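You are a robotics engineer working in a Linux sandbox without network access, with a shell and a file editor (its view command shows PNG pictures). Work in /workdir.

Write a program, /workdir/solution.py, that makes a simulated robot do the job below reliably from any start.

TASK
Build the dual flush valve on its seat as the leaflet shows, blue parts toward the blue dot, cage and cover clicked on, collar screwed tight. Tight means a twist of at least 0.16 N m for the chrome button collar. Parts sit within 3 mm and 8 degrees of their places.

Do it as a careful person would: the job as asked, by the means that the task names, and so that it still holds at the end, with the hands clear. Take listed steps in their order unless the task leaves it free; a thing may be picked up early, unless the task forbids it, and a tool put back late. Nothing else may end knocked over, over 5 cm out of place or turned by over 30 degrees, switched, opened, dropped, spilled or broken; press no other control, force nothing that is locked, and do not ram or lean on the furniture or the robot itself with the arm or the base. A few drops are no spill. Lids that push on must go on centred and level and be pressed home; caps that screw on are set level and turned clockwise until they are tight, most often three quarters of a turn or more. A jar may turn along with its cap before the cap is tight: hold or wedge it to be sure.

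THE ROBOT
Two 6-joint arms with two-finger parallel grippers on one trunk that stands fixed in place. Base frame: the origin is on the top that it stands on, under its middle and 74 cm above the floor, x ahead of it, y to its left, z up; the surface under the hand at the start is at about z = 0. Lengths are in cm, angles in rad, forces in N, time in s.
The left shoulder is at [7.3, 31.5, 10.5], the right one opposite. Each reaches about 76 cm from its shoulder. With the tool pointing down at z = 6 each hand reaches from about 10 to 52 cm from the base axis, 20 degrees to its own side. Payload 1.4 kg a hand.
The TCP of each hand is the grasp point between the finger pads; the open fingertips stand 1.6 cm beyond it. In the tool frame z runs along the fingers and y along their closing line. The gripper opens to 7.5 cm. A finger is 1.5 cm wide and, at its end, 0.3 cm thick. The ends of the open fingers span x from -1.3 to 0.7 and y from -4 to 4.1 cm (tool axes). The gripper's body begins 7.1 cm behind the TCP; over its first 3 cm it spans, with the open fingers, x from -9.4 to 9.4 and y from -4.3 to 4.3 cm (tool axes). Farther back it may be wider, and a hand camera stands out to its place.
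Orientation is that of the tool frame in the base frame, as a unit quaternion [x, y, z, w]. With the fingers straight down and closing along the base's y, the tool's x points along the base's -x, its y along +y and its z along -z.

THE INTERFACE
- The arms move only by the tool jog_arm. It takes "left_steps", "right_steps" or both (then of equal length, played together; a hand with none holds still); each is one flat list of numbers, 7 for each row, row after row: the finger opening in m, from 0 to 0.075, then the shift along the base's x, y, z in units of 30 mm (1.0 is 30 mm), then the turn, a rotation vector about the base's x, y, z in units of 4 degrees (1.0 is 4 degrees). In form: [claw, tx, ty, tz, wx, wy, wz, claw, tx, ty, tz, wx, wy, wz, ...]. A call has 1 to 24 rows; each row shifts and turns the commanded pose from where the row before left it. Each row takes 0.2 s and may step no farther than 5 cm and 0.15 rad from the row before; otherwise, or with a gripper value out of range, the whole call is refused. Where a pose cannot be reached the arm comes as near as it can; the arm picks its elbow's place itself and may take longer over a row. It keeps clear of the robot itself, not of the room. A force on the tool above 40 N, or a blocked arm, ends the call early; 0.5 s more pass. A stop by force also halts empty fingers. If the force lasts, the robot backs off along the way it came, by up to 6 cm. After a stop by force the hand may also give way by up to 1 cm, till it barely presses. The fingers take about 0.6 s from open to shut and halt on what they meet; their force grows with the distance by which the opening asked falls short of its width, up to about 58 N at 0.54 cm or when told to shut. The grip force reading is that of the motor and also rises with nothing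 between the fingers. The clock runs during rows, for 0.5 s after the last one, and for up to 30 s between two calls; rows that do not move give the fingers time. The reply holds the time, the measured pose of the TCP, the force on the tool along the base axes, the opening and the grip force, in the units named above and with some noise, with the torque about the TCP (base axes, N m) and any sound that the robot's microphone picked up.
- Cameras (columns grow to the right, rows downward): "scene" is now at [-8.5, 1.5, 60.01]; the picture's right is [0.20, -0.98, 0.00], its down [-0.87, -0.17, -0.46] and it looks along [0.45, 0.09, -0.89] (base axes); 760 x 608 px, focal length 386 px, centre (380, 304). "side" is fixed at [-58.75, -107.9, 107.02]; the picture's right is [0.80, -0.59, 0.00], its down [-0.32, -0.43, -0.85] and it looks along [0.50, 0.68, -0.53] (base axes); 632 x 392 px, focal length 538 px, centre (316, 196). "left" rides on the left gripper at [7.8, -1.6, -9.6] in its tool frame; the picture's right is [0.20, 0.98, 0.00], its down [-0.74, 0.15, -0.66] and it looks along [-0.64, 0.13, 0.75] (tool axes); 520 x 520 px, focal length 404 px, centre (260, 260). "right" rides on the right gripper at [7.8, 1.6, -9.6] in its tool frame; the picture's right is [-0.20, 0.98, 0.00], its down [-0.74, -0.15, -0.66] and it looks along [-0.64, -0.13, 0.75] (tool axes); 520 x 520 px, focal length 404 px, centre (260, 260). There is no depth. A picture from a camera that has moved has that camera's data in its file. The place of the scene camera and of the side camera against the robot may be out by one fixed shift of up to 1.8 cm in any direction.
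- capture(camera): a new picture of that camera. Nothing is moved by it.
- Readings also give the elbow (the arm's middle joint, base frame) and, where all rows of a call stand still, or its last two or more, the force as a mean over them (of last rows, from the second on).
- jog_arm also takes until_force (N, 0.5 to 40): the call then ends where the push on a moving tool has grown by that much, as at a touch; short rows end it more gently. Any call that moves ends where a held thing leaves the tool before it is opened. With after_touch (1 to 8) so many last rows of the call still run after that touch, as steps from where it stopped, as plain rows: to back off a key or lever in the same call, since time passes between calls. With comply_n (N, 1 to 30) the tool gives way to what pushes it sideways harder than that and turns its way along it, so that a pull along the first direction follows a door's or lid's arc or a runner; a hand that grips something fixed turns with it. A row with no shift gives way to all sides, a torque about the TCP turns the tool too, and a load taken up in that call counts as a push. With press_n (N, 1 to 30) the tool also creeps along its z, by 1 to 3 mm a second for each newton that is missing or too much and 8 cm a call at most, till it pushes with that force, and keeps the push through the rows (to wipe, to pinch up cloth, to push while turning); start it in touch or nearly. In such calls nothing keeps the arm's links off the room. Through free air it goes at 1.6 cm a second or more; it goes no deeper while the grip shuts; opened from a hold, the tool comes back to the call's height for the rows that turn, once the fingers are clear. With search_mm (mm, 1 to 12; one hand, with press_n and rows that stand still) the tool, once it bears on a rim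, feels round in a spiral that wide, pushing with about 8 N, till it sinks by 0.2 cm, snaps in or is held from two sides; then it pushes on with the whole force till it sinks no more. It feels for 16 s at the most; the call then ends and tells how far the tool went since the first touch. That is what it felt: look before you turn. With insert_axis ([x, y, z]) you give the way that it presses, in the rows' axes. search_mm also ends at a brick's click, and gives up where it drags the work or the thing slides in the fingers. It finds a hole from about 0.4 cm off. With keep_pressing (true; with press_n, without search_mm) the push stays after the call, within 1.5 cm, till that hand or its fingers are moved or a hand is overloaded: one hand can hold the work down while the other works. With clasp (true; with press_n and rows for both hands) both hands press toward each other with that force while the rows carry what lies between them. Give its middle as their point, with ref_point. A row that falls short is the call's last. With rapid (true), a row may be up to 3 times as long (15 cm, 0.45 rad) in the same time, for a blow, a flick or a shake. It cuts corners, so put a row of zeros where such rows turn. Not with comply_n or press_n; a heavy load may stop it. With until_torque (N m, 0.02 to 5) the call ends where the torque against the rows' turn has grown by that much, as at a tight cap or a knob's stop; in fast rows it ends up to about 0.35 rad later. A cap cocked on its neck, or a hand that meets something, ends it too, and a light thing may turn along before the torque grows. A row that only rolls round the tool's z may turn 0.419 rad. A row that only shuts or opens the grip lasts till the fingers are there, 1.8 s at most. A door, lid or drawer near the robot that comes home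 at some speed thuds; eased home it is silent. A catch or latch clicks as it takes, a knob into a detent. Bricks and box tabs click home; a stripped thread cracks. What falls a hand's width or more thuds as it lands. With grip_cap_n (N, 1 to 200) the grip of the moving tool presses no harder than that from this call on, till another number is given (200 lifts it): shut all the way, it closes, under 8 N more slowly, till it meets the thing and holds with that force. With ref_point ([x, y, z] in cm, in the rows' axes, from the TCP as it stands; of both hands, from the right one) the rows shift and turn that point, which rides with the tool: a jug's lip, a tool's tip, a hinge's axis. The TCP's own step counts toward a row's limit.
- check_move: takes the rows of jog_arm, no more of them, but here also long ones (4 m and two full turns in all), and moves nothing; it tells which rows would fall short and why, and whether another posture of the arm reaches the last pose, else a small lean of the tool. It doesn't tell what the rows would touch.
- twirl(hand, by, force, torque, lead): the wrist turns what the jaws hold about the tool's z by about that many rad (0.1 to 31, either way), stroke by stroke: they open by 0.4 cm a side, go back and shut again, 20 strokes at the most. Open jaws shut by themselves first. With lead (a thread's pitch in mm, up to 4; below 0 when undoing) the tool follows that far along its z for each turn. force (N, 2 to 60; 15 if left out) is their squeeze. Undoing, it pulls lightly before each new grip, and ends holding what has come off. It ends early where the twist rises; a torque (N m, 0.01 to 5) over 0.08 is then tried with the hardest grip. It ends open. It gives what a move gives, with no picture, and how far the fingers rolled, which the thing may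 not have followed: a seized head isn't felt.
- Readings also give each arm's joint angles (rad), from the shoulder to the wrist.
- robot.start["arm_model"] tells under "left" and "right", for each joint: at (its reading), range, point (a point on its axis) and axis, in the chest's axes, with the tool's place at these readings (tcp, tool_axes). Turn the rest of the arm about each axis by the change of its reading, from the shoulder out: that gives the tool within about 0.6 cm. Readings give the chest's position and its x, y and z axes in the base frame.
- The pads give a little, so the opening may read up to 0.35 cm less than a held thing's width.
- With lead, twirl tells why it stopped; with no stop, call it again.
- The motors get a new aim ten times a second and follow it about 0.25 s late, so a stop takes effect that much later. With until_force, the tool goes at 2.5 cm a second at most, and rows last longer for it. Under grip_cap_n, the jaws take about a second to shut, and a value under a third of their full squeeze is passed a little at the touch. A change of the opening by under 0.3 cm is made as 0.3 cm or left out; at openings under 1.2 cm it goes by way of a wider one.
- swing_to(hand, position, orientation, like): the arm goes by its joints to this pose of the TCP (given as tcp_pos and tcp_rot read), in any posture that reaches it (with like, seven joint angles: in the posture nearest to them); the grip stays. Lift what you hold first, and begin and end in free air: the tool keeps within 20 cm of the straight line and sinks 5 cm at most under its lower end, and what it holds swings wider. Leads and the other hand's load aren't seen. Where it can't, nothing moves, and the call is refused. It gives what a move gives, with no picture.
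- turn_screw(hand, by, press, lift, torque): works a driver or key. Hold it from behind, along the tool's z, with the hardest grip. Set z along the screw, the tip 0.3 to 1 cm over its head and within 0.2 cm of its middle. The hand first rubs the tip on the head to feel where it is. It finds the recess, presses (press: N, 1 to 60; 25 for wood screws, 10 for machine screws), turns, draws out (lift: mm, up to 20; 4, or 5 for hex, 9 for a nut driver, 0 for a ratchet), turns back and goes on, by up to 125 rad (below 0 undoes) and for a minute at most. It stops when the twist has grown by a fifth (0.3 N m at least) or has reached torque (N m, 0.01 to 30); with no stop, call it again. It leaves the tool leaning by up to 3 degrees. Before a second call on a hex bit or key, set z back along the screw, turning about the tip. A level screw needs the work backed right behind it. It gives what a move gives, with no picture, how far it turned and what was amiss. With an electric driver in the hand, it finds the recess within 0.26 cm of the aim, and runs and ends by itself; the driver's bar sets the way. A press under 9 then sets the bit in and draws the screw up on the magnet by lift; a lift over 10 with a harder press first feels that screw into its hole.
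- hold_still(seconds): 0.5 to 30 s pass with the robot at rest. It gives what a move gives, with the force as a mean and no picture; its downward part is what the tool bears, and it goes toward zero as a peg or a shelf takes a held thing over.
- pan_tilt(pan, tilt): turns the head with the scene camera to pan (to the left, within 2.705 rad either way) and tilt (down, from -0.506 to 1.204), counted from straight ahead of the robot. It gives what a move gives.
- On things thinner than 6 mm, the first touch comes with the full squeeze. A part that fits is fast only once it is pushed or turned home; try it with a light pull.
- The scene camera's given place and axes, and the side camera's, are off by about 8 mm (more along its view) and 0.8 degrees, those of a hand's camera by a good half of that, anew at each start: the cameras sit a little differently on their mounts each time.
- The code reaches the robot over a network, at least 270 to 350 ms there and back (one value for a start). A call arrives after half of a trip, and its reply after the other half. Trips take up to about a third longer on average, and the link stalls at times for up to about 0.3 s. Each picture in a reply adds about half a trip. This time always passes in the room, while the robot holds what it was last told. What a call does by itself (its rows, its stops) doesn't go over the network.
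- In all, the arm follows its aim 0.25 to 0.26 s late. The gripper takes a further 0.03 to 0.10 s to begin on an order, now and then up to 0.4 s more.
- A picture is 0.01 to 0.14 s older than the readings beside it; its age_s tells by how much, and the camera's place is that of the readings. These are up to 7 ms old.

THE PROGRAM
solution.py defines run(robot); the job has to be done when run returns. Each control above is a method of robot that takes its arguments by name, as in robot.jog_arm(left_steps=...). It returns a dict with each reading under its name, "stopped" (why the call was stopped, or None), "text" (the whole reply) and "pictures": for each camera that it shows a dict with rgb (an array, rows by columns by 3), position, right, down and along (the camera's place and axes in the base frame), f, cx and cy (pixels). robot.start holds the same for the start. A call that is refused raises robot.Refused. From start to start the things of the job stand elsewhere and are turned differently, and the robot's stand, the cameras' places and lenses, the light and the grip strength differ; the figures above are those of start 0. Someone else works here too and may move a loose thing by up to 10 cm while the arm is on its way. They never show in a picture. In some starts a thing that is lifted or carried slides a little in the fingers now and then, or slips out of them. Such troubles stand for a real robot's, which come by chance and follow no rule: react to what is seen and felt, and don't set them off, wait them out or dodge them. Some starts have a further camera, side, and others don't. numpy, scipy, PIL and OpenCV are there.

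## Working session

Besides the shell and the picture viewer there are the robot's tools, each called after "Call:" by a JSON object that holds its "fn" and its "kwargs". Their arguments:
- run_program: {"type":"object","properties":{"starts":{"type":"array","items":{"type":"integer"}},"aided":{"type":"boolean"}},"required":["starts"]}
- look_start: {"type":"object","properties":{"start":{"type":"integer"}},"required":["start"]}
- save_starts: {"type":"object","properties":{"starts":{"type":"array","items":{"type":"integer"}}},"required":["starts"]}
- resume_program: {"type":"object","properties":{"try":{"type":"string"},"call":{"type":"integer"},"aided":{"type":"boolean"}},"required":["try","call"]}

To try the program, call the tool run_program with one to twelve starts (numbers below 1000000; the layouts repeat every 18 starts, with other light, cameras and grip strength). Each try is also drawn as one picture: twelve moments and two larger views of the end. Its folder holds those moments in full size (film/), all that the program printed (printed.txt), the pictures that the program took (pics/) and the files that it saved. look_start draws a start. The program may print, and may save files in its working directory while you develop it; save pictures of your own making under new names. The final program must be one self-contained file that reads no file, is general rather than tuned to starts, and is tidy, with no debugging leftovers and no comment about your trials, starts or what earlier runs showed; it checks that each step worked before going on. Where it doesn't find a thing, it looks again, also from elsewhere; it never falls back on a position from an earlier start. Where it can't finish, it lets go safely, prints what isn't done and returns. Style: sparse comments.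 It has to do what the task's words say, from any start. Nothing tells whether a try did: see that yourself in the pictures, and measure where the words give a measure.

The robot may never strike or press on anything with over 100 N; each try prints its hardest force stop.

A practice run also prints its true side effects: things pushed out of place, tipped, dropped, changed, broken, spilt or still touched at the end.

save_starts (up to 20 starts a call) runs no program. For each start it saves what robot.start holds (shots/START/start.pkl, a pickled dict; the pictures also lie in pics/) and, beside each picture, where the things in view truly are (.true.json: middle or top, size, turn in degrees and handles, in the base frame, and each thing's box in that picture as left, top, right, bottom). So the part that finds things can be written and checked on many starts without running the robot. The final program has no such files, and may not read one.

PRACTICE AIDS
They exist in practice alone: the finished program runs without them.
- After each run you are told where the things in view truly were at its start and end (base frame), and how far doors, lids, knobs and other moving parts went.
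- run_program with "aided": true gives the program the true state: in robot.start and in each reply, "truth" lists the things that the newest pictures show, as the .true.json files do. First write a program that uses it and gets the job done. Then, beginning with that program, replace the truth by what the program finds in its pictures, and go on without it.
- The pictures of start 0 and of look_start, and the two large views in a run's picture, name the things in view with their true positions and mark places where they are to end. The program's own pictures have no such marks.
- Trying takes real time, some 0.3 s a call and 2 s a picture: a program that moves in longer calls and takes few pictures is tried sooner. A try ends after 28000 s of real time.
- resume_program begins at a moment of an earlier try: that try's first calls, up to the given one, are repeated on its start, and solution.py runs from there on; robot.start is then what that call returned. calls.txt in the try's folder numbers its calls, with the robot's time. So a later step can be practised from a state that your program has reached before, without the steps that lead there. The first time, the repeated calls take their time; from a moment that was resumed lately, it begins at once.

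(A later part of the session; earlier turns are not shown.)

```bash
cd /workdir && cat dev/replay.py dev/debug.py dev/build.py dev/sub.py dev/lg.sh dev/sum.sh dev/cat.py; ls runs | tail -30; df -h /workdir | tail -1
```

```text
"""Offline: restore a job state and serve stored pictures."""
exec(open('/workdir/dev/lib.py').read())
from PIL import Image
def load_pic(path):
    d=json.load(open(path[:-4]+'.json')); d['rgb']=np.array(Image.open(path).convert('RGB')); return d
class Fake:
    class Refused(Exception): pass
    def __init__(s,run): s.run=run; s.start=pickle.load(open(f'/workdir/runs/{run}/start.pkl','rb')); s.queue=[]
    def capture(s,camera):
        f=s.queue.pop(0); assert camera in f,(f,camera); return {'pictures':{camera:load_pic(f)},'text':''}
def restored(run,call=None):
    st=pickle.load(open(f'/workdir/runs/{run}/states.pkl','rb')); s=pickle.loads(st[call or max(st)])
    r=Fake(run); job=Job(r); names={t.name:t for t in job.things}
    for t in job.things: vars(t).update(s['things'][t.name])
    for a,d in zip(job.arms,s['arms']): vars(a).update(d); a.held=names.get(d['held'])
    job.head_error=s['head_error']; return job,r
def pic_of(run,call):
    caps=[int(l.split()[0]) for l in open(f'/workdir/runs/{run}/calls.txt') if 'capture' in l]
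    fs=sorted((f for f in glob.glob(f'/workdir/runs/{run}/pics/*.png') if not os.path.basename(f).startswith('000_')),key=lambda f:int(os.path.basename(f).split('_')[0]))
    return fs[len(fs)-len(caps)+caps.index(call)]
def looks_of(run,kind=None):
    L=pickle.load(open(f'/workdir/runs/{run}/looks.pkl','rb')); return [(c,k) for c,k in sorted(L) if kind is None or k in kind],L
_jobs={}
def at_look(run,key,L):
    s,args=pickle.loads(L[key])
    if run not in _jobs: r=Fake(run); _jobs[run]=Job(r),r
    job,r=_jobs[run]; names={t.name:t for t in job.things}|{a.name:a for a in job.arms}
    for t in job.things: vars(t).update(s['things'][t.name])
    for a,d in zip(job.arms,s['arms']): vars(a).update(d); a.held=names.get(d['held'])
    job.head_error=s['head_error']
    args=[[names[y] for y in x] if isinstance(x,list) else names.get(x,x) if isinstance(x,str) else x for x in args]
    r.queue=[]
    for c in (key[0]+1,key[0]+2):
        try: r.queue.append(pic_of(run,c))
        except ValueError: break
    return job,args


# ================================================================ development only
import os, pickle, time, traceback
np.set_printoptions(precision=2, suppress=True, linewidth=200)
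DEV = dict(n=0, calls=0, log=open("log.txt", "w"), t0=time.time(), job=None, truth={})
RESUME = None
STOP = None
FORGET = None


def say(*a):
    print(f"[{DEV['calls']}]", *a, file=DEV["log"], flush=True)


def six(d):
    return "[" + " ".join(f"{x * 10:.1f}" for x in d[:3]) + "mm " + " ".join(f"{x / DEG:.1f}" for x in d[3:]) + "deg]"


def overlay(view, edges):
    im = cv2.resize(view.rgb[:int(view.size[1]), :, ::-1], None, fx=1.5, fy=1.5, interpolation=cv2.INTER_CUBIC)
    for e in edges:
        if e.view is view and len(e.local):
            px = view.project(move(e.body.T, e.local))
            ok = (e.score * np.exp(-0.5 * e.misses() ** 2)).max(1) > 0.25 if hasattr(e, "score") else np.ones(len(px), bool)
            for p, o in zip(px, ok):
                q = ((p + 0.5) * 1.5 - 0.5) * 16
                cv2.circle(im, (int(q[0]), int(q[1])), 14, (255, 0, 255) if o else (0, 255, 255), -1, cv2.LINE_AA, 4)
    return im


def save(tag, views, edges):
    name = f"o{DEV['calls']:04d}_{tag.replace(' ', '_')}.jpg"
    cv2.imwrite(name, np.hstack([overlay(v, edges) for v in views]), [cv2.IMWRITE_JPEG_QUALITY, 80])


def state_of(job):
    arms = [{k: v for k, v in vars(a).items() if k not in ("robot", "held")} | {"held": a.held and a.held.name} for a in job.arms]
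    things = {t.name: {k: v for k, v in vars(t).items() if k in ("T", "doubt", "fitted", "not_at", "last_seen", "odds")} for t in job.things}
    return dict(arms=arms, things=things, head_error=job.head_error, clicks=job.robot.clicks)


def restore(job, s):
    names = {t.name: t for t in job.things}
    for t in job.things:
        vars(t).update(s["things"][t.name])
    for a, d in zip(job.arms, s["arms"]):
        vars(a).update(d)
        a.held = names.get(d["held"])
    job.head_error = s["head_error"]
    job.robot.clicks = s.get("clicks", sum(p.fitted and p.push > 0 for p in job.parts))
    for p in job.parts:
        if FORGET and FORGET in p.name: p.T = None
        if p.fitted:
            p.T = p.spun_like(p.T, p.home())


def checkpoint(tag=""):
    if DEV["job"] is not None:
        DEV.setdefault("states", {})[DEV["calls"]] = pickle.dumps(state_of(DEV["job"]))


def note(tag, **k):
    part, arm = k.get("part"), k.get("arm")
    name = part.name if part else ""
    if tag == "calibrated":
        m = k["misfit"][:6 * len(k["sightings"])].reshape(-1, 6) * spread(0.08, 0.2)
        say(tag, len(k["sightings"]), "seat", k["x"][:3], (k["x"][3:].reshape(2, -1) * k["doubts"] * np.r_[[1e3] * 11, 10, 10, 10]).round().astype(int).tolist(), "rms", six(np.sqrt((m ** 2).mean(0))))
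    elif tag == "begin":
        if part.fitted:
            return
        say("=====", name, f"{time.time() - DEV['t0']:.0f}s")
        checkpoint()
        if STOP and name == STOP:
            raise SystemExit
    elif tag == "plan":
        G = k["G"]
        say(tag, name, arm.name, "cost %.1f+%.1f" % k["cost"], "tilt %.0f" % (np.arctan2(-G[2, 0], -G[2, 2]) / DEG), "tcp z %.2f" % G[2, 3], "at", part.T[:3, 3],
            k.get("release", ""), [(T[:2, 3].round(), round(T[2, 2], 1)) for T in k.get("chain", [])])
    elif tag == "inspect":
        b = Body(part.shape, k["T"])
        e = Edges(k["view"], b, k["bodies"] + [b])
        if len(e.local) > 3:
            e.search(2)
        say(tag, name, "score %.2f" % k["score"], "edges %.2f %.0f" % (e.support() if len(e.local) > 3 else (0, 0)), "moved", six(gap(k.get("was", part.T), part.spun_like(k["T"], part.T))), "z %.2f" % k["T"][2, 3])
        save("inspect " + name, [k["view"]], [e])
    elif tag in ("held", "placed"):
        sup = lambda f: " ".join("%.2f/%.0f" % e.support() for e in k["edges"] if f(e) and len(e.local) > 3)
        say(tag, name, "own", sup(lambda e: e.body is part), "base", sup(lambda e: e.body is part.base), *(("grip", six(k["moved"]), "local", six(k["local"])) if tag == "held" else ()))
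        save(tag + " " + name, k["views"], k["edges"])
    elif tag == "stray":
        found = sorted(k["found"], key=lambda m: -m[0])
        if found:
            b = Body(part.shape, found[0][1])
            edges = [Edges(v, b, k["bodies"] + [b]) for v in k["views"]]
            for e in edges:
                if len(e.local) > 3:
                    e.search(2)
            save("stray " + name, k["views"], edges)
        say(tag, name, [("%.2f" % s, move(T, part.shape.middle).round(1).tolist(), round(lean_of(T) / DEG)) for s, T in found[:3]])
    elif tag == "slips":
        if k["best"] > k["first"] * 1.03 or k["best"] < 0.3:
            say("SLIP", name, "%.2f -> %.2f" % (k["first"], k["best"]), six(k["moved"]))
    elif tag == "valve view":
        if len(k["scores"]) > 1:
            say("VIEW", k["scores"], six(k["moved"]))
    elif tag == "trouble":
        say("TROUBLE", k["what"] if isinstance(k["what"], Trouble) else "\n".join(l for l in traceback.format_exc().splitlines() if not l.strip().startswith(("~", "^")))[-900:])
    elif tag in ("hover", "result"):
        say("  " + tag, name, six(k["off"]))
    elif arm is not None:
        say("  " + tag, {a: b for a, b in k.items() if a not in ("arm", "miss", "part")}, six(k["miss"]) if "miss" in k else "", "F", arm.force, "M", arm.torque, "w", arm.width)
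    else:
        say(tag, k)


class Spy:
    def __init__(self, robot):
        self.inner, self.start, self.Refused = robot, robot.start, robot.Refused

    def __getattr__(self, name):
        def call(**k):
            reply = getattr(self.inner, name)(**k)
            DEV["calls"] += 1
            if name == "jog_arm":
                DEV.setdefault("jogs", []).append((DEV["calls"], k, {a: b for a, b in reply.items() if a != "pictures"}))
            extra = [l for l in reply["text"].split("\n") if not l.startswith(("left_", "right_", "clock", "chest", "head pan", "left joints", "right joints"))]
            if name == "jog_arm" and (reply["stopped"] or any(w in reply["text"].lower() for w in ("reach", "heard"))):
                say("   REPLY", reply["stopped"], extra)
            for t in reply.get("truth") or []:
                DEV["truth"][t["name"]] = t
            return reply
        return call


real_run, real_init, real_survey = run, Job.__init__, Job.survey


def dev_init(self, robot):
    if RESUME:
        robot.start = pickle.load(open(f"/workdir/runs/{RESUME[0]}/start.pkl", "rb"))
    pickle.dump(robot.start, open("start.pkl", "wb"))
    real_init(self, robot)
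    DEV["job"] = self


def dev_survey(self):
    if RESUME and DEV["calls"]:
        pass
    elif RESUME:
        DEV["calls"] = RESUME[1]
        states = pickle.load(open(f"/workdir/runs/{RESUME[0]}/states.pkl", "rb"))
        if RESUME[1] in states:
            restore(self, pickle.loads(states[RESUME[1]]))
        else:
            s, args = pickle.loads(pickle.load(open(f"/workdir/runs/{RESUME[0]}/looks.pkl", "rb"))[RESUME[1], "sight_placed"])
            restore(self, s)
            names = {t.name: t for t in self.things} | {a.name: a for a in self.arms}
            self.verify([names[n] for n in args[0]], names[args[1]])
            if names[args[1]].beside():
                self.verify([names[n] for n in args[0]], names[args[1]].twin)
    else:
        real_survey(self)
        say("found", {t.name: None if t.T is None else t.middle()[:2].round(1).tolist() for t in self.things})
        DEV["found"] = 1
    return True


Job.__init__, Job.survey = dev_init, dev_survey


def hook(name):
    real = getattr(Job, name)

    def hooked(self, *a, **k):
        DEV.setdefault("looks", {})[DEV["calls"], name] = pickle.dumps((state_of(self), [[getattr(y, "name", None) for y in x] if isinstance(x, list) else None if isinstance(x, View) else getattr(x, "name", x) for x in a]))
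        return real(self, *a, **k)
    setattr(Job, name, hooked)


for n in ("sight_held", "inspect", "sight_placed", "plan", "search", "sight_stray", "review"):
    hook(n)


def run(robot):
    try:
        real_run(Spy(robot))
    except SystemExit:
        checkpoint()
    except Exception:
        say("\n".join(l for l in traceback.format_exc().splitlines() if not l.strip().startswith(("~", "^")))[-900:])
        print(traceback.format_exc().splitlines()[-1])
    finally:
        say("end", f"{time.time() - DEV['t0']:.0f}s")
        pickle.dump(DEV.get("states", {}), open("states.pkl", "wb"))
        pickle.dump(DEV.get("jogs", []), open("jogs.pkl", "wb"))
        pickle.dump(DEV.get("looks", {}), open("looks.pkl", "wb"))
"""build.py [final] [RESUME=run,call] [STOP=part] [EXTRA=file]"""
import glob,sys,re
src=''.join(open(f).read().rstrip('\n')+'\n\n\n' for f in sorted(glob.glob('/workdir/src/*.py'))).rstrip('\n')+'\n'
a=dict(x.split('=') for x in sys.argv[1:] if '=' in x)
if 'final' in sys.argv:
    src=''.join(l for l in src.splitlines(True) if not l.strip().startswith('note('))
else:
    d=open('/workdir/dev/debug.py').read()
    if 'RESUME' in a: r,c=a['RESUME'].split(','); d=d.replace('RESUME = None',f'RESUME = ("{r}", {c})')
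    if 'STOP' in a: d=d.replace('STOP = None',f'STOP = "{a["STOP"]}"')
    if 'FORGET' in a: d=d.replace('FORGET = None',f'FORGET = "{a["FORGET"]}"')
    src+=d
    if 'EXTRA' in a: src+='\n'+open(a['EXTRA']).read()
open('/workdir/solution.py','w').write(src); compile(src,'s','exec'); print(len(src.splitlines()),'lines')
import glob
def _p(p): return glob.glob(f'/workdir/src/{p}_*.py')[0] if len(p)==1 else '/workdir/'+p
def sub(p,a,b):
    p=_p(p); s=open(p).read(); assert s.count(a)==1,(p,s.count(a),a); open(p,'w').write(s.replace(a,b))
def between(p,a,b,new):
    p=_p(p); s=open(p).read(); i=s.index(a); j=s.index(b,i) if b else len(s); open(p,'w').write(s[:i]+new+s[j:])
#!/bin/bash
# lg.sh run [from call]
grep -v "settle\|\] search" /workdir/runs/$1/log.txt | awk -v c=${2:-0} '{n=$1; gsub(/[][]/,"",n); if (n+0>=c || $1 !~ /^\[/) print}' | sed "s/np.float64//g; s/array//g; s/ M \[[^]]*\]//; s/, 'text': None//" | cut -c1-${3:-230}
#!/bin/bash
# sum.sh run-prefix : troubles, odd results and timing
for d in /workdir/runs/$1*; do echo "== $(basename $d) $(tail -1 $d/log.txt)"; grep "TROUBLE\|REPLY\|Error" $d/log.txt | grep -v "heard: snap'\]" | cut -c1-170 | head -${2:-14}
awk '/sunk/{n++} /result/{r++} /set down/{s++} /hover/{h++} END{print "   sunk",n,"results",r,"setdowns",s,"hovers",h}' $d/log.txt; grep "result.*button" $d/log.txt | tail -2; done
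import sys,glob,cv2,numpy as np
run=sys.argv[1]; ims=[]
for c in sys.argv[2:]:
    for f in sorted(glob.glob(f'/workdir/runs/{run}/o{int(c):04d}_*.jpg')): ims.append(cv2.imread(f))
tiles=[]
for im in ims: tiles+=[im[:,k:k+780] for k in range(0,im.shape[1],780)]
while len(tiles)%2: tiles.append(np.zeros_like(tiles[0]))
cv2.imwrite('/workdir/v/a.jpg',np.vstack([np.hstack(tiles[k:k+2]) for k in range(0,len(tiles),2)]),[cv2.IMWRITE_JPEG_QUALITY,85])
048_start9
049_start14
049_start15
049_start16
049_start17
050_start49
050_start50
050_start51
050_start52
050_start53
050_start54
050_start56
050_start57
050_start58
050_start59
050_start60
050_start61
051_start51
052_start62
052_start63
052_start64
052_start65
052_start66
052_start67
052_start68
052_start69
052_start70
052_start71
052_start72
052_start73
/dev/vda        252G  7.7G   74G  10% /
```

```bash
cd /workdir && grep -n "=====" runs/052_start66/log.txt | tail -3; dev/lg.sh 052_start66 $(grep "===== green button" runs/052_start66/log.txt | head -1 | tr -d '[]' | cut -d' ' -f1) 200 | head -60
```

```text
198:[317] ===== collar 678s
280:[451] ===== blue button 943s
302:[480] ===== green button 981s
[480] placed blue button own 0.63/80 0.73/45 base 0.71/116 0.55/65
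[480]   result blue button [0.2 -0.7 0.3mm 4.5 -0.9 -1.0deg]
[480] ===== green button 981s
[480] plan green button left cost 1.1+3.9 tilt 30 tcp z 3.20 at [ 15.54 -14.12   0.  ]  []
[484] inspect green button score 0.69 edges 0.79 90 moved [-1.6 -2.7 2.5mm 0.2 0.2 1.6deg] z 0.25
[487]   reach {'crept': ([0., 0., 0.])} [1.3 1.8 -1.4mm 0.3 -0.3 0.4deg] F [-1.4 -0.7  1.5] w 4.29
[492]   reach {'crept': ([-0.06, -0.05, -0.26])} [1.2 0.9 -2.6mm 0.0 -0.1 0.1deg] F [0.1 1.5 1.5] w 4.29
[497]   reach {'crept': ([-0.2 , -0.06, -0.25])} [-0.4 0.2 0.8mm -0.2 -0.2 -0.1deg] F [-0.5 -0.9  1.3] w 4.29
[498]   gripped {}  F [-0.17  0.78  0.4 ] w 1.89
[501] SLIP green button 0.24 -> 0.26 [-1.2 -0.2 1.7mm -0.9 0.7 -2.2deg]
[501] held green button own 0.32/52 base 0.71/73 grip [-0.3 0.0 0.6mm 0.1 -0.1 -0.7deg] local [3.0 0.2 -0.1mm 0.4 -0.4 0.8deg]
[501]   hover green button [-1.1 7.0 16.0mm -1.3 1.0 2.2deg]
[503] SLIP green button 0.23 -> 0.28 [5.7 0.0 -8.9mm -0.7 21.4 -0.5deg]
[503] held green button own 0.26/34 base 0.64/131 grip [0.4 0.2 1.1mm -0.0 3.2 -0.8deg] local [2.1 -1.9 0.6mm 0.5 -0.7 0.8deg]
[503]   hover green button [-9.4 1.7 0.5mm 1.0 25.4 1.4deg]
[505] SLIP green button 0.11 -> 0.20 [-6.6 -0.6 -8.8mm 0.1 -7.5 -1.2deg]
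[505] held green button own 0.38/42 base 0.42/21 grip [0.9 -0.1 -1.0mm -0.3 -0.1 -0.6deg] local [2.6 -1.5 0.0mm 0.7 -0.2 -0.5deg]
[505]   hover green button [-6.3 -0.5 10.7mm -1.7 -8.0 2.4deg]
[507] SLIP green button 0.10 -> 0.53 [-11.2 -3.2 -10.3mm 0.0 -6.7 -0.7deg]
[507] held green button own 0.55/30 base 0.39/64 grip [-0.2 -0.4 -1.1mm 0.1 -2.6 1.6deg] local [2.8 -1.1 -0.2mm 0.3 -0.9 0.7deg]
[507]   hover green button [-1.0 -5.2 18.2mm 0.3 -8.8 -2.5deg]
[511] SLIP green button 0.43 -> 0.46 [-2.5 1.5 2.4mm -0.4 10.9 -0.1deg]
[511] held green button own 0.61/27 base 0.70/92 grip [0.6 -0.1 -0.7mm 0.0 0.7 -0.0deg] local [1.6 -1.6 -0.4mm 1.0 -0.8 1.4deg]
[511]   hover green button [7.1 -0.2 14.9mm 0.4 10.7 0.2deg]
[514] VIEW [0.36, 0.36, 0.36, 0.36] [-4.2 2.6 2.6mm -0.5 0.7 -1.2deg]
[514] held green button own 0.36/54 base 0.36/76 grip [0.0 0.4 0.7mm -0.5 1.7 -0.9deg] local [3.9 0.1 -1.0mm 0.4 -0.8 0.9deg]
[514]   hover green button [-0.3 -1.9 15.1mm -0.0 3.0 2.2deg]
[516] TROUBLE the green button cannot be lined up
[520] SLIP green button 0.02 -> 0.07 [10.1 3.8 15.9mm 0.1 -12.0 0.5deg]
[523]   sink {'rows': 9, 'gone': -0.01} [-0.1 0.1 0.1mm 0.1 -0.1 -0.0deg] F [-0.13 -0.19  3.98] w 1.89
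[523]   set down {} [-1.0 1.1 18.3mm 1.0 -0.7 -0.6deg] F [-0.13 -0.19  3.98] w 1.89
[537] stray green button [('0.26', [33.3, 1.4, 18.1], 12), ('0.24', [35.2, 5.2, 17.7], 84), ('0.16', [32.6, 1.4, 15.9], 4)]
[539] placed blue button own 0.42/56 0.48/31 base 0.57/111 0.39/64
[539]   result blue button [1.1 -2.8 0.8mm 9.1 4.9 -9.2deg]
[552] inspect green button score 0.67 edges 0.73 71 moved [-1.0 1.4 0.3mm 0.8 -0.7 0.0deg] z 2.07
[552] plan green button left cost 1.0+2.2 tilt -180 tcp z 1.10 at [26.74 22.65  2.07] RESCUE []
[554] inspect green button score 0.62 edges 0.68 86 moved [-2.0 1.7 4.4mm 8.8 -4.0 3.1deg] z 2.51
[556] inspect green button score 0.63 edges 0.72 70 moved [1.8 -1.3 -4.6mm -8.8 4.1 -3.3deg] z 2.04
[556] plan green button left cost 1.0+2.2 tilt -180 tcp z 1.10 at [26.72 22.69  2.04] RESCUE []
[558] inspect green button score 0.56 edges 0.75 76 moved [-0.9 0.9 3.7mm 13.5 4.3 4.1deg] z 2.42
[560] inspect green button score 0.63 edges 0.72 70 moved [0.7 -0.8 -4.0mm -13.5 -4.3 -3.9deg] z 2.01
[560] plan green button left cost 1.0+2.2 tilt -180 tcp z 1.10 at [26.69 22.69  2.01] RESCUE []
[562] inspect green button score 0.66 edges 0.75 75 moved [-1.0 0.5 3.5mm 13.4 4.6 4.0deg] z 2.36
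[564] inspect green button score 0.63 edges 0.72 70 moved [1.4 -0.4 -3.3mm -13.4 -4.6 -3.9deg] z 2.03
[564] plan green button left cost 1.0+2.2 tilt -180 tcp z 1.10 at [26.74 22.69  2.03] RESCUE []
[566] inspect green button score 0.67 edges 0.75 75 moved [-1.3 0.7 3.4mm 13.6 4.4 3.9deg] z 2.37
[566] TROUBLE the green button does not stay in one place
[570] inspect green button score 0.64 edges 0.72 70 moved [0.9 -0.6 -3.2mm -13.6 -4.3 -4.0deg] z 2.05
[570] plan green button left cost 1.0+2.2 tilt -180 tcp z 1.10 at [26.7  22.7   2.05] RESCUE []
[572] inspect green button score 0.68 edges 0.75 75 moved [-1.1 0.5 3.4mm 13.5 4.5 3.9deg] z 2.39
[574] inspect green button score 0.63 edges 0.73 70 moved [0.9 -0.5 -3.5mm -13.6 -4.5 -4.0deg] z 2.03
[574] plan green button left cost 1.0+2.2 tilt -180 tcp z 1.10 at [26.68 22.7   2.03] RESCUE []
[576] inspect green button score 0.66 edges 0.75 75 moved [-0.8 0.4 3.1mm 12.6 3.2 4.0deg] z 2.34
[578] inspect green button score 0.61 edges 0.72 70 moved [0.7 -0.7 -3.1mm -12.6 -3.2 -4.1deg] z 2.03
[578] plan green button left cost 1.0+2.2 tilt -180 tcp z 1.10 at [26.67 22.67  2.03] RESCUE []
[580] inspect green button score 0.67 edges 0.75 75 moved [-0.4 0.7 3.1mm 12.6 3.5 4.0deg] z 2.34
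[582] inspect green button score 0.63 edges 0.72 70 moved [0.9 -0.1 -3.1mm -12.7 -3.5 -3.7deg] z 2.03
[582] plan green button left cost 1.0+2.2 tilt -180 tcp z 1.10 at [26.72 22.73  2.03] RESCUE []
[584] inspect green button score 0.66 edges 0.75 75 moved [-1.0 0.3 3.6mm 13.4 4.7 3.9deg] z 2.39
[584] TROUBLE the green button does not stay in one place
```

```bash
cd /workdir && grep -h "SLIP" runs/05[02]_start*/log.txt runs/049*/log.txt | cut -c1-140 | sort -k3,4 | head -120
```

```text
[444] SLIP blue button 0.38 -> 0.39 [-2.2 0.0 3.0mm 0.1 0.8 0.8deg]
[449] SLIP blue button 0.39 -> 0.41 [0.6 -0.3 0.4mm -0.8 1.2 -1.2deg]
[452] SLIP blue button 0.47 -> 0.51 [-0.3 0.1 2.0mm -0.9 0.1 0.3deg]
[455] SLIP blue button 0.22 -> 0.24 [-1.4 2.1 12.7mm -2.3 23.5 1.4deg]
[456] SLIP blue button 0.26 -> 0.26 [-0.8 0.1 1.1mm -0.4 -0.0 0.6deg]
[457] SLIP blue button 0.12 -> 0.13 [-0.4 -0.0 1.5mm 0.7 0.3 -1.1deg]
[467] SLIP blue button 0.27 -> 0.27 [-0.6 -0.2 2.0mm 0.6 0.6 1.3deg]
[472] SLIP blue button 0.27 -> 0.27 [-0.2 -0.0 0.3mm -0.1 0.1 -1.3deg]
[473] SLIP blue button 0.28 -> 0.30 [-0.4 0.4 2.2mm -0.6 0.8 0.9deg]
[475] SLIP blue button 0.23 -> 0.25 [-0.1 -0.7 -0.0mm 0.9 -0.4 -2.1deg]
[476] SLIP blue button 0.14 -> 0.14 [0.4 -0.1 1.8mm 0.7 -0.1 -1.9deg]
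[476] SLIP blue button 0.28 -> 0.29 [0.4 -0.3 -0.0mm 0.6 2.5 -1.5deg]
[476] SLIP blue button 0.56 -> 0.59 [1.1 -0.3 1.2mm 0.5 0.4 1.5deg]
[479] SLIP blue button 0.22 -> 0.22 [0.3 -0.1 0.7mm 0.1 -0.8 -1.1deg]
[482] SLIP blue button 0.25 -> 0.25 [0.5 -0.1 -0.9mm 1.3 0.6 0.2deg]
[495] SLIP blue button 0.47 -> 0.48 [-0.7 0.2 2.6mm -1.9 1.3 -0.9deg]
[498] SLIP blue button 0.41 -> 0.42 [-1.2 -0.3 2.2mm 0.2 1.1 0.3deg]
[500] SLIP blue button 0.28 -> 0.28 [0.2 -0.0 0.9mm -0.3 -0.2 -0.1deg]
[502] SLIP blue button 0.28 -> 0.28 [-1.3 -0.0 2.2mm -0.3 -0.0 -0.1deg]
[518] SLIP blue button 0.44 -> 0.46 [1.2 -0.4 0.5mm 0.3 0.3 1.0deg]
[551] SLIP blue button 0.30 -> 0.30 [-1.8 -0.3 4.5mm -1.8 0.2 -1.7deg]
[553] SLIP blue button 0.46 -> 0.48 [-0.8 -0.3 1.2mm 0.1 0.5 0.3deg]
[568] SLIP blue button 0.23 -> 0.23 [-0.2 -0.2 1.7mm -0.2 -0.7 0.8deg]
[582] SLIP blue button 0.28 -> 0.28 [0.3 -0.1 -0.6mm 0.0 0.1 0.2deg]
[586] SLIP blue button 0.29 -> 0.29 [-0.3 0.1 0.3mm -0.2 -0.2 -0.4deg]
[590] SLIP blue button 0.28 -> 0.28 [0.2 -0.1 -0.8mm 0.2 -0.1 -0.1deg]
[598] SLIP blue button 0.29 -> 0.29 [0.1 -0.0 0.1mm -0.1 0.3 0.4deg]
[602] SLIP blue button 0.29 -> 0.29 [-0.4 0.3 0.6mm -1.3 -0.4 -1.3deg]
[606] SLIP blue button 0.30 -> 0.30 [0.3 -0.1 -0.7mm 0.4 0.0 0.4deg]
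[619] SLIP blue button 0.28 -> 0.28 [0.2 -0.1 -0.2mm 0.0 -0.1 0.5deg]
[623] SLIP blue button 0.28 -> 0.28 [-0.2 0.1 0.2mm -0.0 -0.4 -0.1deg]
[628] SLIP blue button 0.20 -> 0.20 [0.4 -0.0 -0.5mm 0.1 0.8 -0.3deg]
[732] SLIP blue button 0.28 -> 0.28 [-1.0 0.2 1.6mm -0.7 -0.6 1.1deg]
[783] SLIP blue button 0.49 -> 0.54 [-0.4 0.4 2.3mm 1.3 1.2 -0.2deg]
[855] SLIP blue button 0.48 -> 0.53 [-0.2 0.1 1.5mm 0.0 0.0 0.1deg]
[963] SLIP blue button 0.48 -> 0.51 [-0.4 0.2 2.3mm 0.4 1.3 0.8deg]
[205] SLIP blue float 0.26 -> 0.26 [1.1 -0.6 -0.9mm 1.0 2.2 -0.4deg]
[207] SLIP blue float 0.23 -> 0.23 [0.1 0.0 -0.1mm -0.1 0.0 0.0deg]
[251] SLIP blue float 0.21 -> 0.44 [3.9 -0.1 9.6mm -0.0 -0.9 0.0deg]
[250] SLIP blue push rod 0.39 -> 0.41 [1.6 0.0 -3.9mm -0.4 -2.1 0.1deg]
[256] SLIP blue push rod 0.42 -> 0.43 [0.1 -0.3 -0.8mm 0.9 -2.4 -0.4deg]
[261] SLIP blue push rod 0.46 -> 0.48 [-0.0 0.0 0.0mm -0.0 -0.1 -0.0deg]
[267] SLIP blue push rod 0.39 -> 0.41 [1.7 -0.1 -3.6mm 0.5 4.0 -0.1deg]
[307] SLIP blue push rod 0.19 -> 0.19 [0.1 -0.3 1.6mm 0.4 0.4 -0.1deg]
[355] SLIP blue push rod 0.38 -> 0.40 [1.6 -0.0 -3.6mm -0.2 3.3 0.1deg]
[361] SLIP blue push rod 0.34 -> 0.38 [0.0 -0.1 0.2mm 0.4 -0.2 -0.1deg]
[127] SLIP cage 0.14 -> 0.44 [1.7 0.9 27.1mm 0.7 -3.7 3.2deg]
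[184] SLIP cage 0.18 -> 0.23 [-3.4 1.0 11.8mm -3.3 -0.2 2.0deg]
[134] SLIP cage 0.20 -> 0.36 [0.1 -1.1 2.5mm -2.8 0.4 3.9deg]
[160] SLIP cage 0.21 -> 0.45 [5.8 0.2 18.3mm -0.5 -0.3 -1.3deg]
[128] SLIP cage 0.24 -> 0.24 [0.7 -1.3 2.4mm 3.0 2.6 -1.7deg]
[106] SLIP cage 0.33 -> 0.51 [-1.2 -1.2 1.4mm -5.1 -0.4 5.0deg]
[336] SLIP collar 0.40 -> 0.46 [5.2 0.1 14.0mm -0.1 -0.5 0.1deg]
[478] SLIP green button 0.28 -> 0.29 [1.0 0.1 -0.1mm -0.5 -0.5 1.6deg]
[487] SLIP green button 0.27 -> 0.28 [-0.8 -0.1 0.3mm 0.5 -0.7 -0.1deg]
[501] SLIP green button 0.24 -> 0.26 [-1.2 -0.2 1.7mm -0.9 0.7 -2.2deg]
[502] SLIP green button 0.19 -> 0.20 [1.2 0.0 1.4mm -0.4 -0.4 1.3deg]
[502] SLIP green button 0.35 -> 0.39 [1.3 -0.1 3.4mm 0.4 -1.0 -1.4deg]
[503] SLIP green button 0.23 -> 0.28 [5.7 0.0 -8.9mm -0.7 21.4 -0.5deg]
[504] SLIP green button 0.57 -> 0.61 [0.0 -0.3 1.1mm 0.7 -0.8 -1.7deg]
[505] SLIP green button 0.11 -> 0.20 [-6.6 -0.6 -8.8mm 0.1 -7.5 -1.2deg]
[507] SLIP green button 0.10 -> 0.53 [-11.2 -3.2 -10.3mm 0.0 -6.7 -0.7deg]
[511] SLIP green button 0.43 -> 0.46 [-2.5 1.5 2.4mm -0.4 10.9 -0.1deg]
[518] SLIP green button 0.31 -> 0.32 [0.3 0.2 0.6mm 0.3 1.1 -1.2deg]
[520] SLIP green button 0.02 -> 0.07 [10.1 3.8 15.9mm 0.1 -12.0 0.5deg]
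[521] SLIP green button 0.29 -> 0.29 [-1.1 -0.0 1.2mm -0.3 -0.5 0.8deg]
[522] SLIP green button 0.25 -> 0.26 [0.8 -0.1 0.5mm -0.2 -0.5 0.4deg]
[562] SLIP green button 0.23 -> 0.24 [0.2 0.1 1.2mm 0.7 0.2 0.7deg]
[573] SLIP green button 0.30 -> 0.30 [-2.2 -0.4 0.8mm 0.6 0.3 0.1deg]
[576] SLIP green button 0.17 -> 0.17 [-0.4 -0.2 0.8mm 0.1 0.1 -0.4deg]
[576] SLIP green button 0.30 -> 0.30 [0.2 0.0 -0.3mm -0.4 0.4 -0.2deg]
[582] SLIP green button 0.28 -> 0.28 [-0.1 -0.0 0.2mm 0.3 0.1 -0.5deg]
[585] SLIP green button 0.29 -> 0.29 [0.2 0.1 -0.2mm -0.1 -0.4 0.2deg]
[588] SLIP green button 0.30 -> 0.30 [0.1 -0.0 -0.0mm 0.2 -1.0 0.0deg]
[756] SLIP green button 0.28 -> 0.28 [0.7 0.1 2.1mm 0.2 0.5 0.1deg]
[290] SLIP green push rod 0.49 -> 0.50 [1.6 -0.1 -2.3mm -0.3 -2.7 0.1deg]
[487] SLIP green push rod 0.41 -> 0.43 [2.4 0.6 1.5mm -0.2 5.1 -1.1deg]
[126] SLIP lift tube 0.30 -> 0.42 [-3.3 0.9 9.2mm 0.5 -16.3 2.8deg]
```

```bash
cd /workdir && python3 dev/cat.py 052_start66 501 503 505 507 && cat src/h_world.py
```

```text
# ---------------------------------------------------------------- keeping clear

POST = np.vstack([beads((0, 0, -1), (0, 0, 3), 5.5, 2), beads((0, 0, 7), (-14, 0, 45), 3.0, 10),
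                  beads((-14, 0, 50), (-9, 0, 59), 7.0, 2)])
POSTURES = np.array([(0.0, 1.2, 1.4), (-0.25, 1.5, 1.2), (-0.9, 2.1, 1.0)])


def base_balls(side):
    return np.vstack([beads((6, -30 * side, 1), (6, -30 * side, 9), 4.6, 3),
                      beads((6, -37 * side, -3), (6, -23 * side, -3), 4.6, 6)])


def guard_balls(side):
    """The room around an arm's foot that the robot keeps its hands out of."""
    return np.vstack([beads((6, -30 * side, 1), (6, -30 * side, 10.3), 6.9, 4),
                      beads((6, -37.7 * side, 3), (6, -22.3 * side, 3), 4.7, 7)])


def ball_gaps(balls, others):
    """The least distance from each set of balls (... x n x 4) to the others."""
    a, b = balls[..., :3], others[:, :3]
    d = np.sqrt(np.maximum((a * a).sum(-1)[..., None] + (b * b).sum(-1) - 2 * a @ b.T, 0))
    return (d - balls[..., 3:] - others[:, 3]).min((-1, -2))


def robot_balls(arm, q, width=None):
    """Balls that fill the arm, the gripper's body and, more roughly, the fingers."""
    width = arm.width if width is None else width
    fingers = [beads((x, s * (width / 2 + 0.5), z), (-1, s * (width / 2 + 0.8), -4), 1.1, 4)
               for s in (-1, 1) for x, z in ((0, 0.8), (-5, -4))]
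    hand = carry_balls(forward(arm.side, q), np.vstack([palm_balls(arm.side, width)] + fingers))
    return np.concatenate([arm_balls(arm.side, q), hand], -2)


class World:
    """The arms and the things on the table, and the room between them."""

    def __init__(self, robot, things):
        self.robot, self.things = Listener(robot), things
        self.arms = [Arm(self.robot, name) for name in SIDE]

    def other(self, arm):
        return self.arms[arm is self.arms[0]]

    def standing(self, *but):
        held = [arm.held for arm in self.arms]
        return [t for t in self.things if t.T is not None and t not in but and t not in held]

    def gaps(self, balls, but=()):
        """The least distance from each set of balls to the table and to the things on it."""
        flat = balls.reshape(-1, 4)
        d = flat[:, 2] - flat[:, 3]
        for thing in self.standing(*but):
            reach = thing.shape.radius + thing.doubt + 2.5 + flat[:, 3]
            k = np.flatnonzero(((flat[:, :3] - thing.middle()) ** 2).sum(1) < reach ** 2)
            if len(k):
                local = move(inv(thing.T), flat[k, :3])
                d[k] = np.minimum(d[k], thing.shape.distance(local) - flat[k, 3] - thing.doubt)
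        return d.reshape(balls.shape[:-1]).min(-1)

    def room(self, arm, q, width, but=(), other=False):
        """How much room the arm has at joint angles q (n x 6); its bulky parts count as larger than they are."""
        bulk = robot_balls(arm, q, width)
        fine = np.concatenate([bulk[:, 2:-16] + [0, 0, 0, 0.4], carry_balls(forward(arm.side, q), finger_balls(width))], 1)
        room = self.gaps(fine, but)
        room = np.minimum(room, ball_gaps(bulk, np.vstack([POST, guard_balls(-arm.side)])) - 1.0)
        room = np.minimum(room, ball_gaps(bulk[:, 14:], guard_balls(arm.side)))
        upper = bulk[:, None, :7, :3] - bulk[:, 19:, None, :3]
        room = np.minimum(room, (np.linalg.norm(upper, axis=-1) - bulk[:, 19:, None, 3]).min((1, 2)) - 5.0)
        if other:
            other = self.other(arm)
            room = np.minimum(room, ball_gaps(bulk, robot_balls(other, other.q)) - 3.0)
        return room

    def back_off(self, arm, least=0.0):
        """Raises the empty hand till its fingers have room, however they open or shut."""
        heights = least + np.arange(0, 9, 0.4)
        fingers = np.vstack([finger_balls(width) for width in np.linspace(0, 7.5, 9)])
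        height = heights[np.minimum(self.gaps(carry_balls(shift(z=heights) @ arm.aimed, fingers)), 1.2).argmax()]
        if height > 0:
            arm.rise(height)

    def route(self, arm, goal, detours=150, high=9.0):
        """Corners of a way in joint angles to goal that keeps clear, and high between its ends, or None."""
        start, load = arm.target, None
        width = arm.width if arm.held else arm.opening
        if arm.held:
            points = arm.held.shape.points
            points = move(arm.grip, points[::len(points) // 50 + 1])
            load = np.c_[points, np.full(len(points), 0.2)]

        def survey(q):
            T = forward(arm.side, q)
            room = np.minimum(self.room(arm, q, width, other=True), 30 * margin(q))
            if load is not None:
                balls = carry_balls(T, load)
                room = np.minimum(room, np.minimum(self.gaps(balls), ball_gaps(balls, POST)))
            return T[:, :3, 3], room

        ends, end_room = survey(np.array([start, goal]))
        known = {}

        def clear(a, b):
            key = a.tobytes() + b.tobytes()
            if key not in known:
                at, room = survey(np.linspace(a, b, int(np.abs(b - a).max() / 0.05) + 3))
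                away = at[:, None] - ends
                need = np.minimum((end_room - 0.15 + 0.2 * np.linalg.norm(away, axis=2)).min(1), 1.5)
                floor = (ends[:, 2] - 1 + 0.4 * np.maximum(np.linalg.norm(away[..., :2], axis=2) - 4, 0)).min(1)
                known[key] = (room >= need).all() and (at[:, 2] >= np.minimum(floor, high + 1.6)).all()
            return known[key]

        def lifted(q):
            return [q] + [q + share * np.r_[0, posture - q[1:4], 0, 0] for posture in POSTURES for share in (0.3, 0.6, 1)]

        def length(way):
            return sum(np.abs(b - a).max() + 0.3 * norm(b - a) + 0.3 for a, b in zip(way, way[1:]))

        ways = [[start] + [q for q in (a, b) if q is not start and q is not goal] + [goal]
                for a in lifted(start) for b in lifted(goal)]
        random = np.random.default_rng(0)
        for _ in range(detours):
            middle = start + random.random() * (goal - start) + random.normal(0, 0.35, 6) - [0, 0.3, 0.1, 0.1, 0, 0]
            if margin(middle) > 0.1:
                ways += [[start, middle, goal], [start, lifted(start)[1], middle, lifted(goal)[1], goal]]
        for way in sorted(ways, key=length):
            if all(clear(a, b) for a, b in zip(way, way[1:])):
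                return way[1:]
        return self.route(arm, goal, detours, 0.0) if high and detours else None

    def go(self, arm, goal, meet=False):
        """Takes the arm to the joint angles goal; the other one gets out of its way if need be, unless they are to meet."""
        way = None
        if self.room(arm, goal[None], arm.opening, other=True)[0] > min(1.5, self.room(arm, goal[None], arm.opening)[0]) - 1e-6:
            way = self.route(arm, goal, 0)
        if way is None:
            if not meet:
                self.park(self.other(arm))
            way = self.route(arm, goal)
        if way is None:
            raise Trouble(f"no clear way for the {arm.name} arm")
        arm.swing(way)

    def park(self, arm, heading=100):
        goal = np.r_[-heading * DEG, POSTURES[0], PI / 2, 0]
        if np.abs(goal - arm.target).max() > 0.05:
            way = self.route(arm, goal)
            if way is None:
                raise Trouble(f"no clear way to park the {arm.name} arm")
            arm.swing(way)
```

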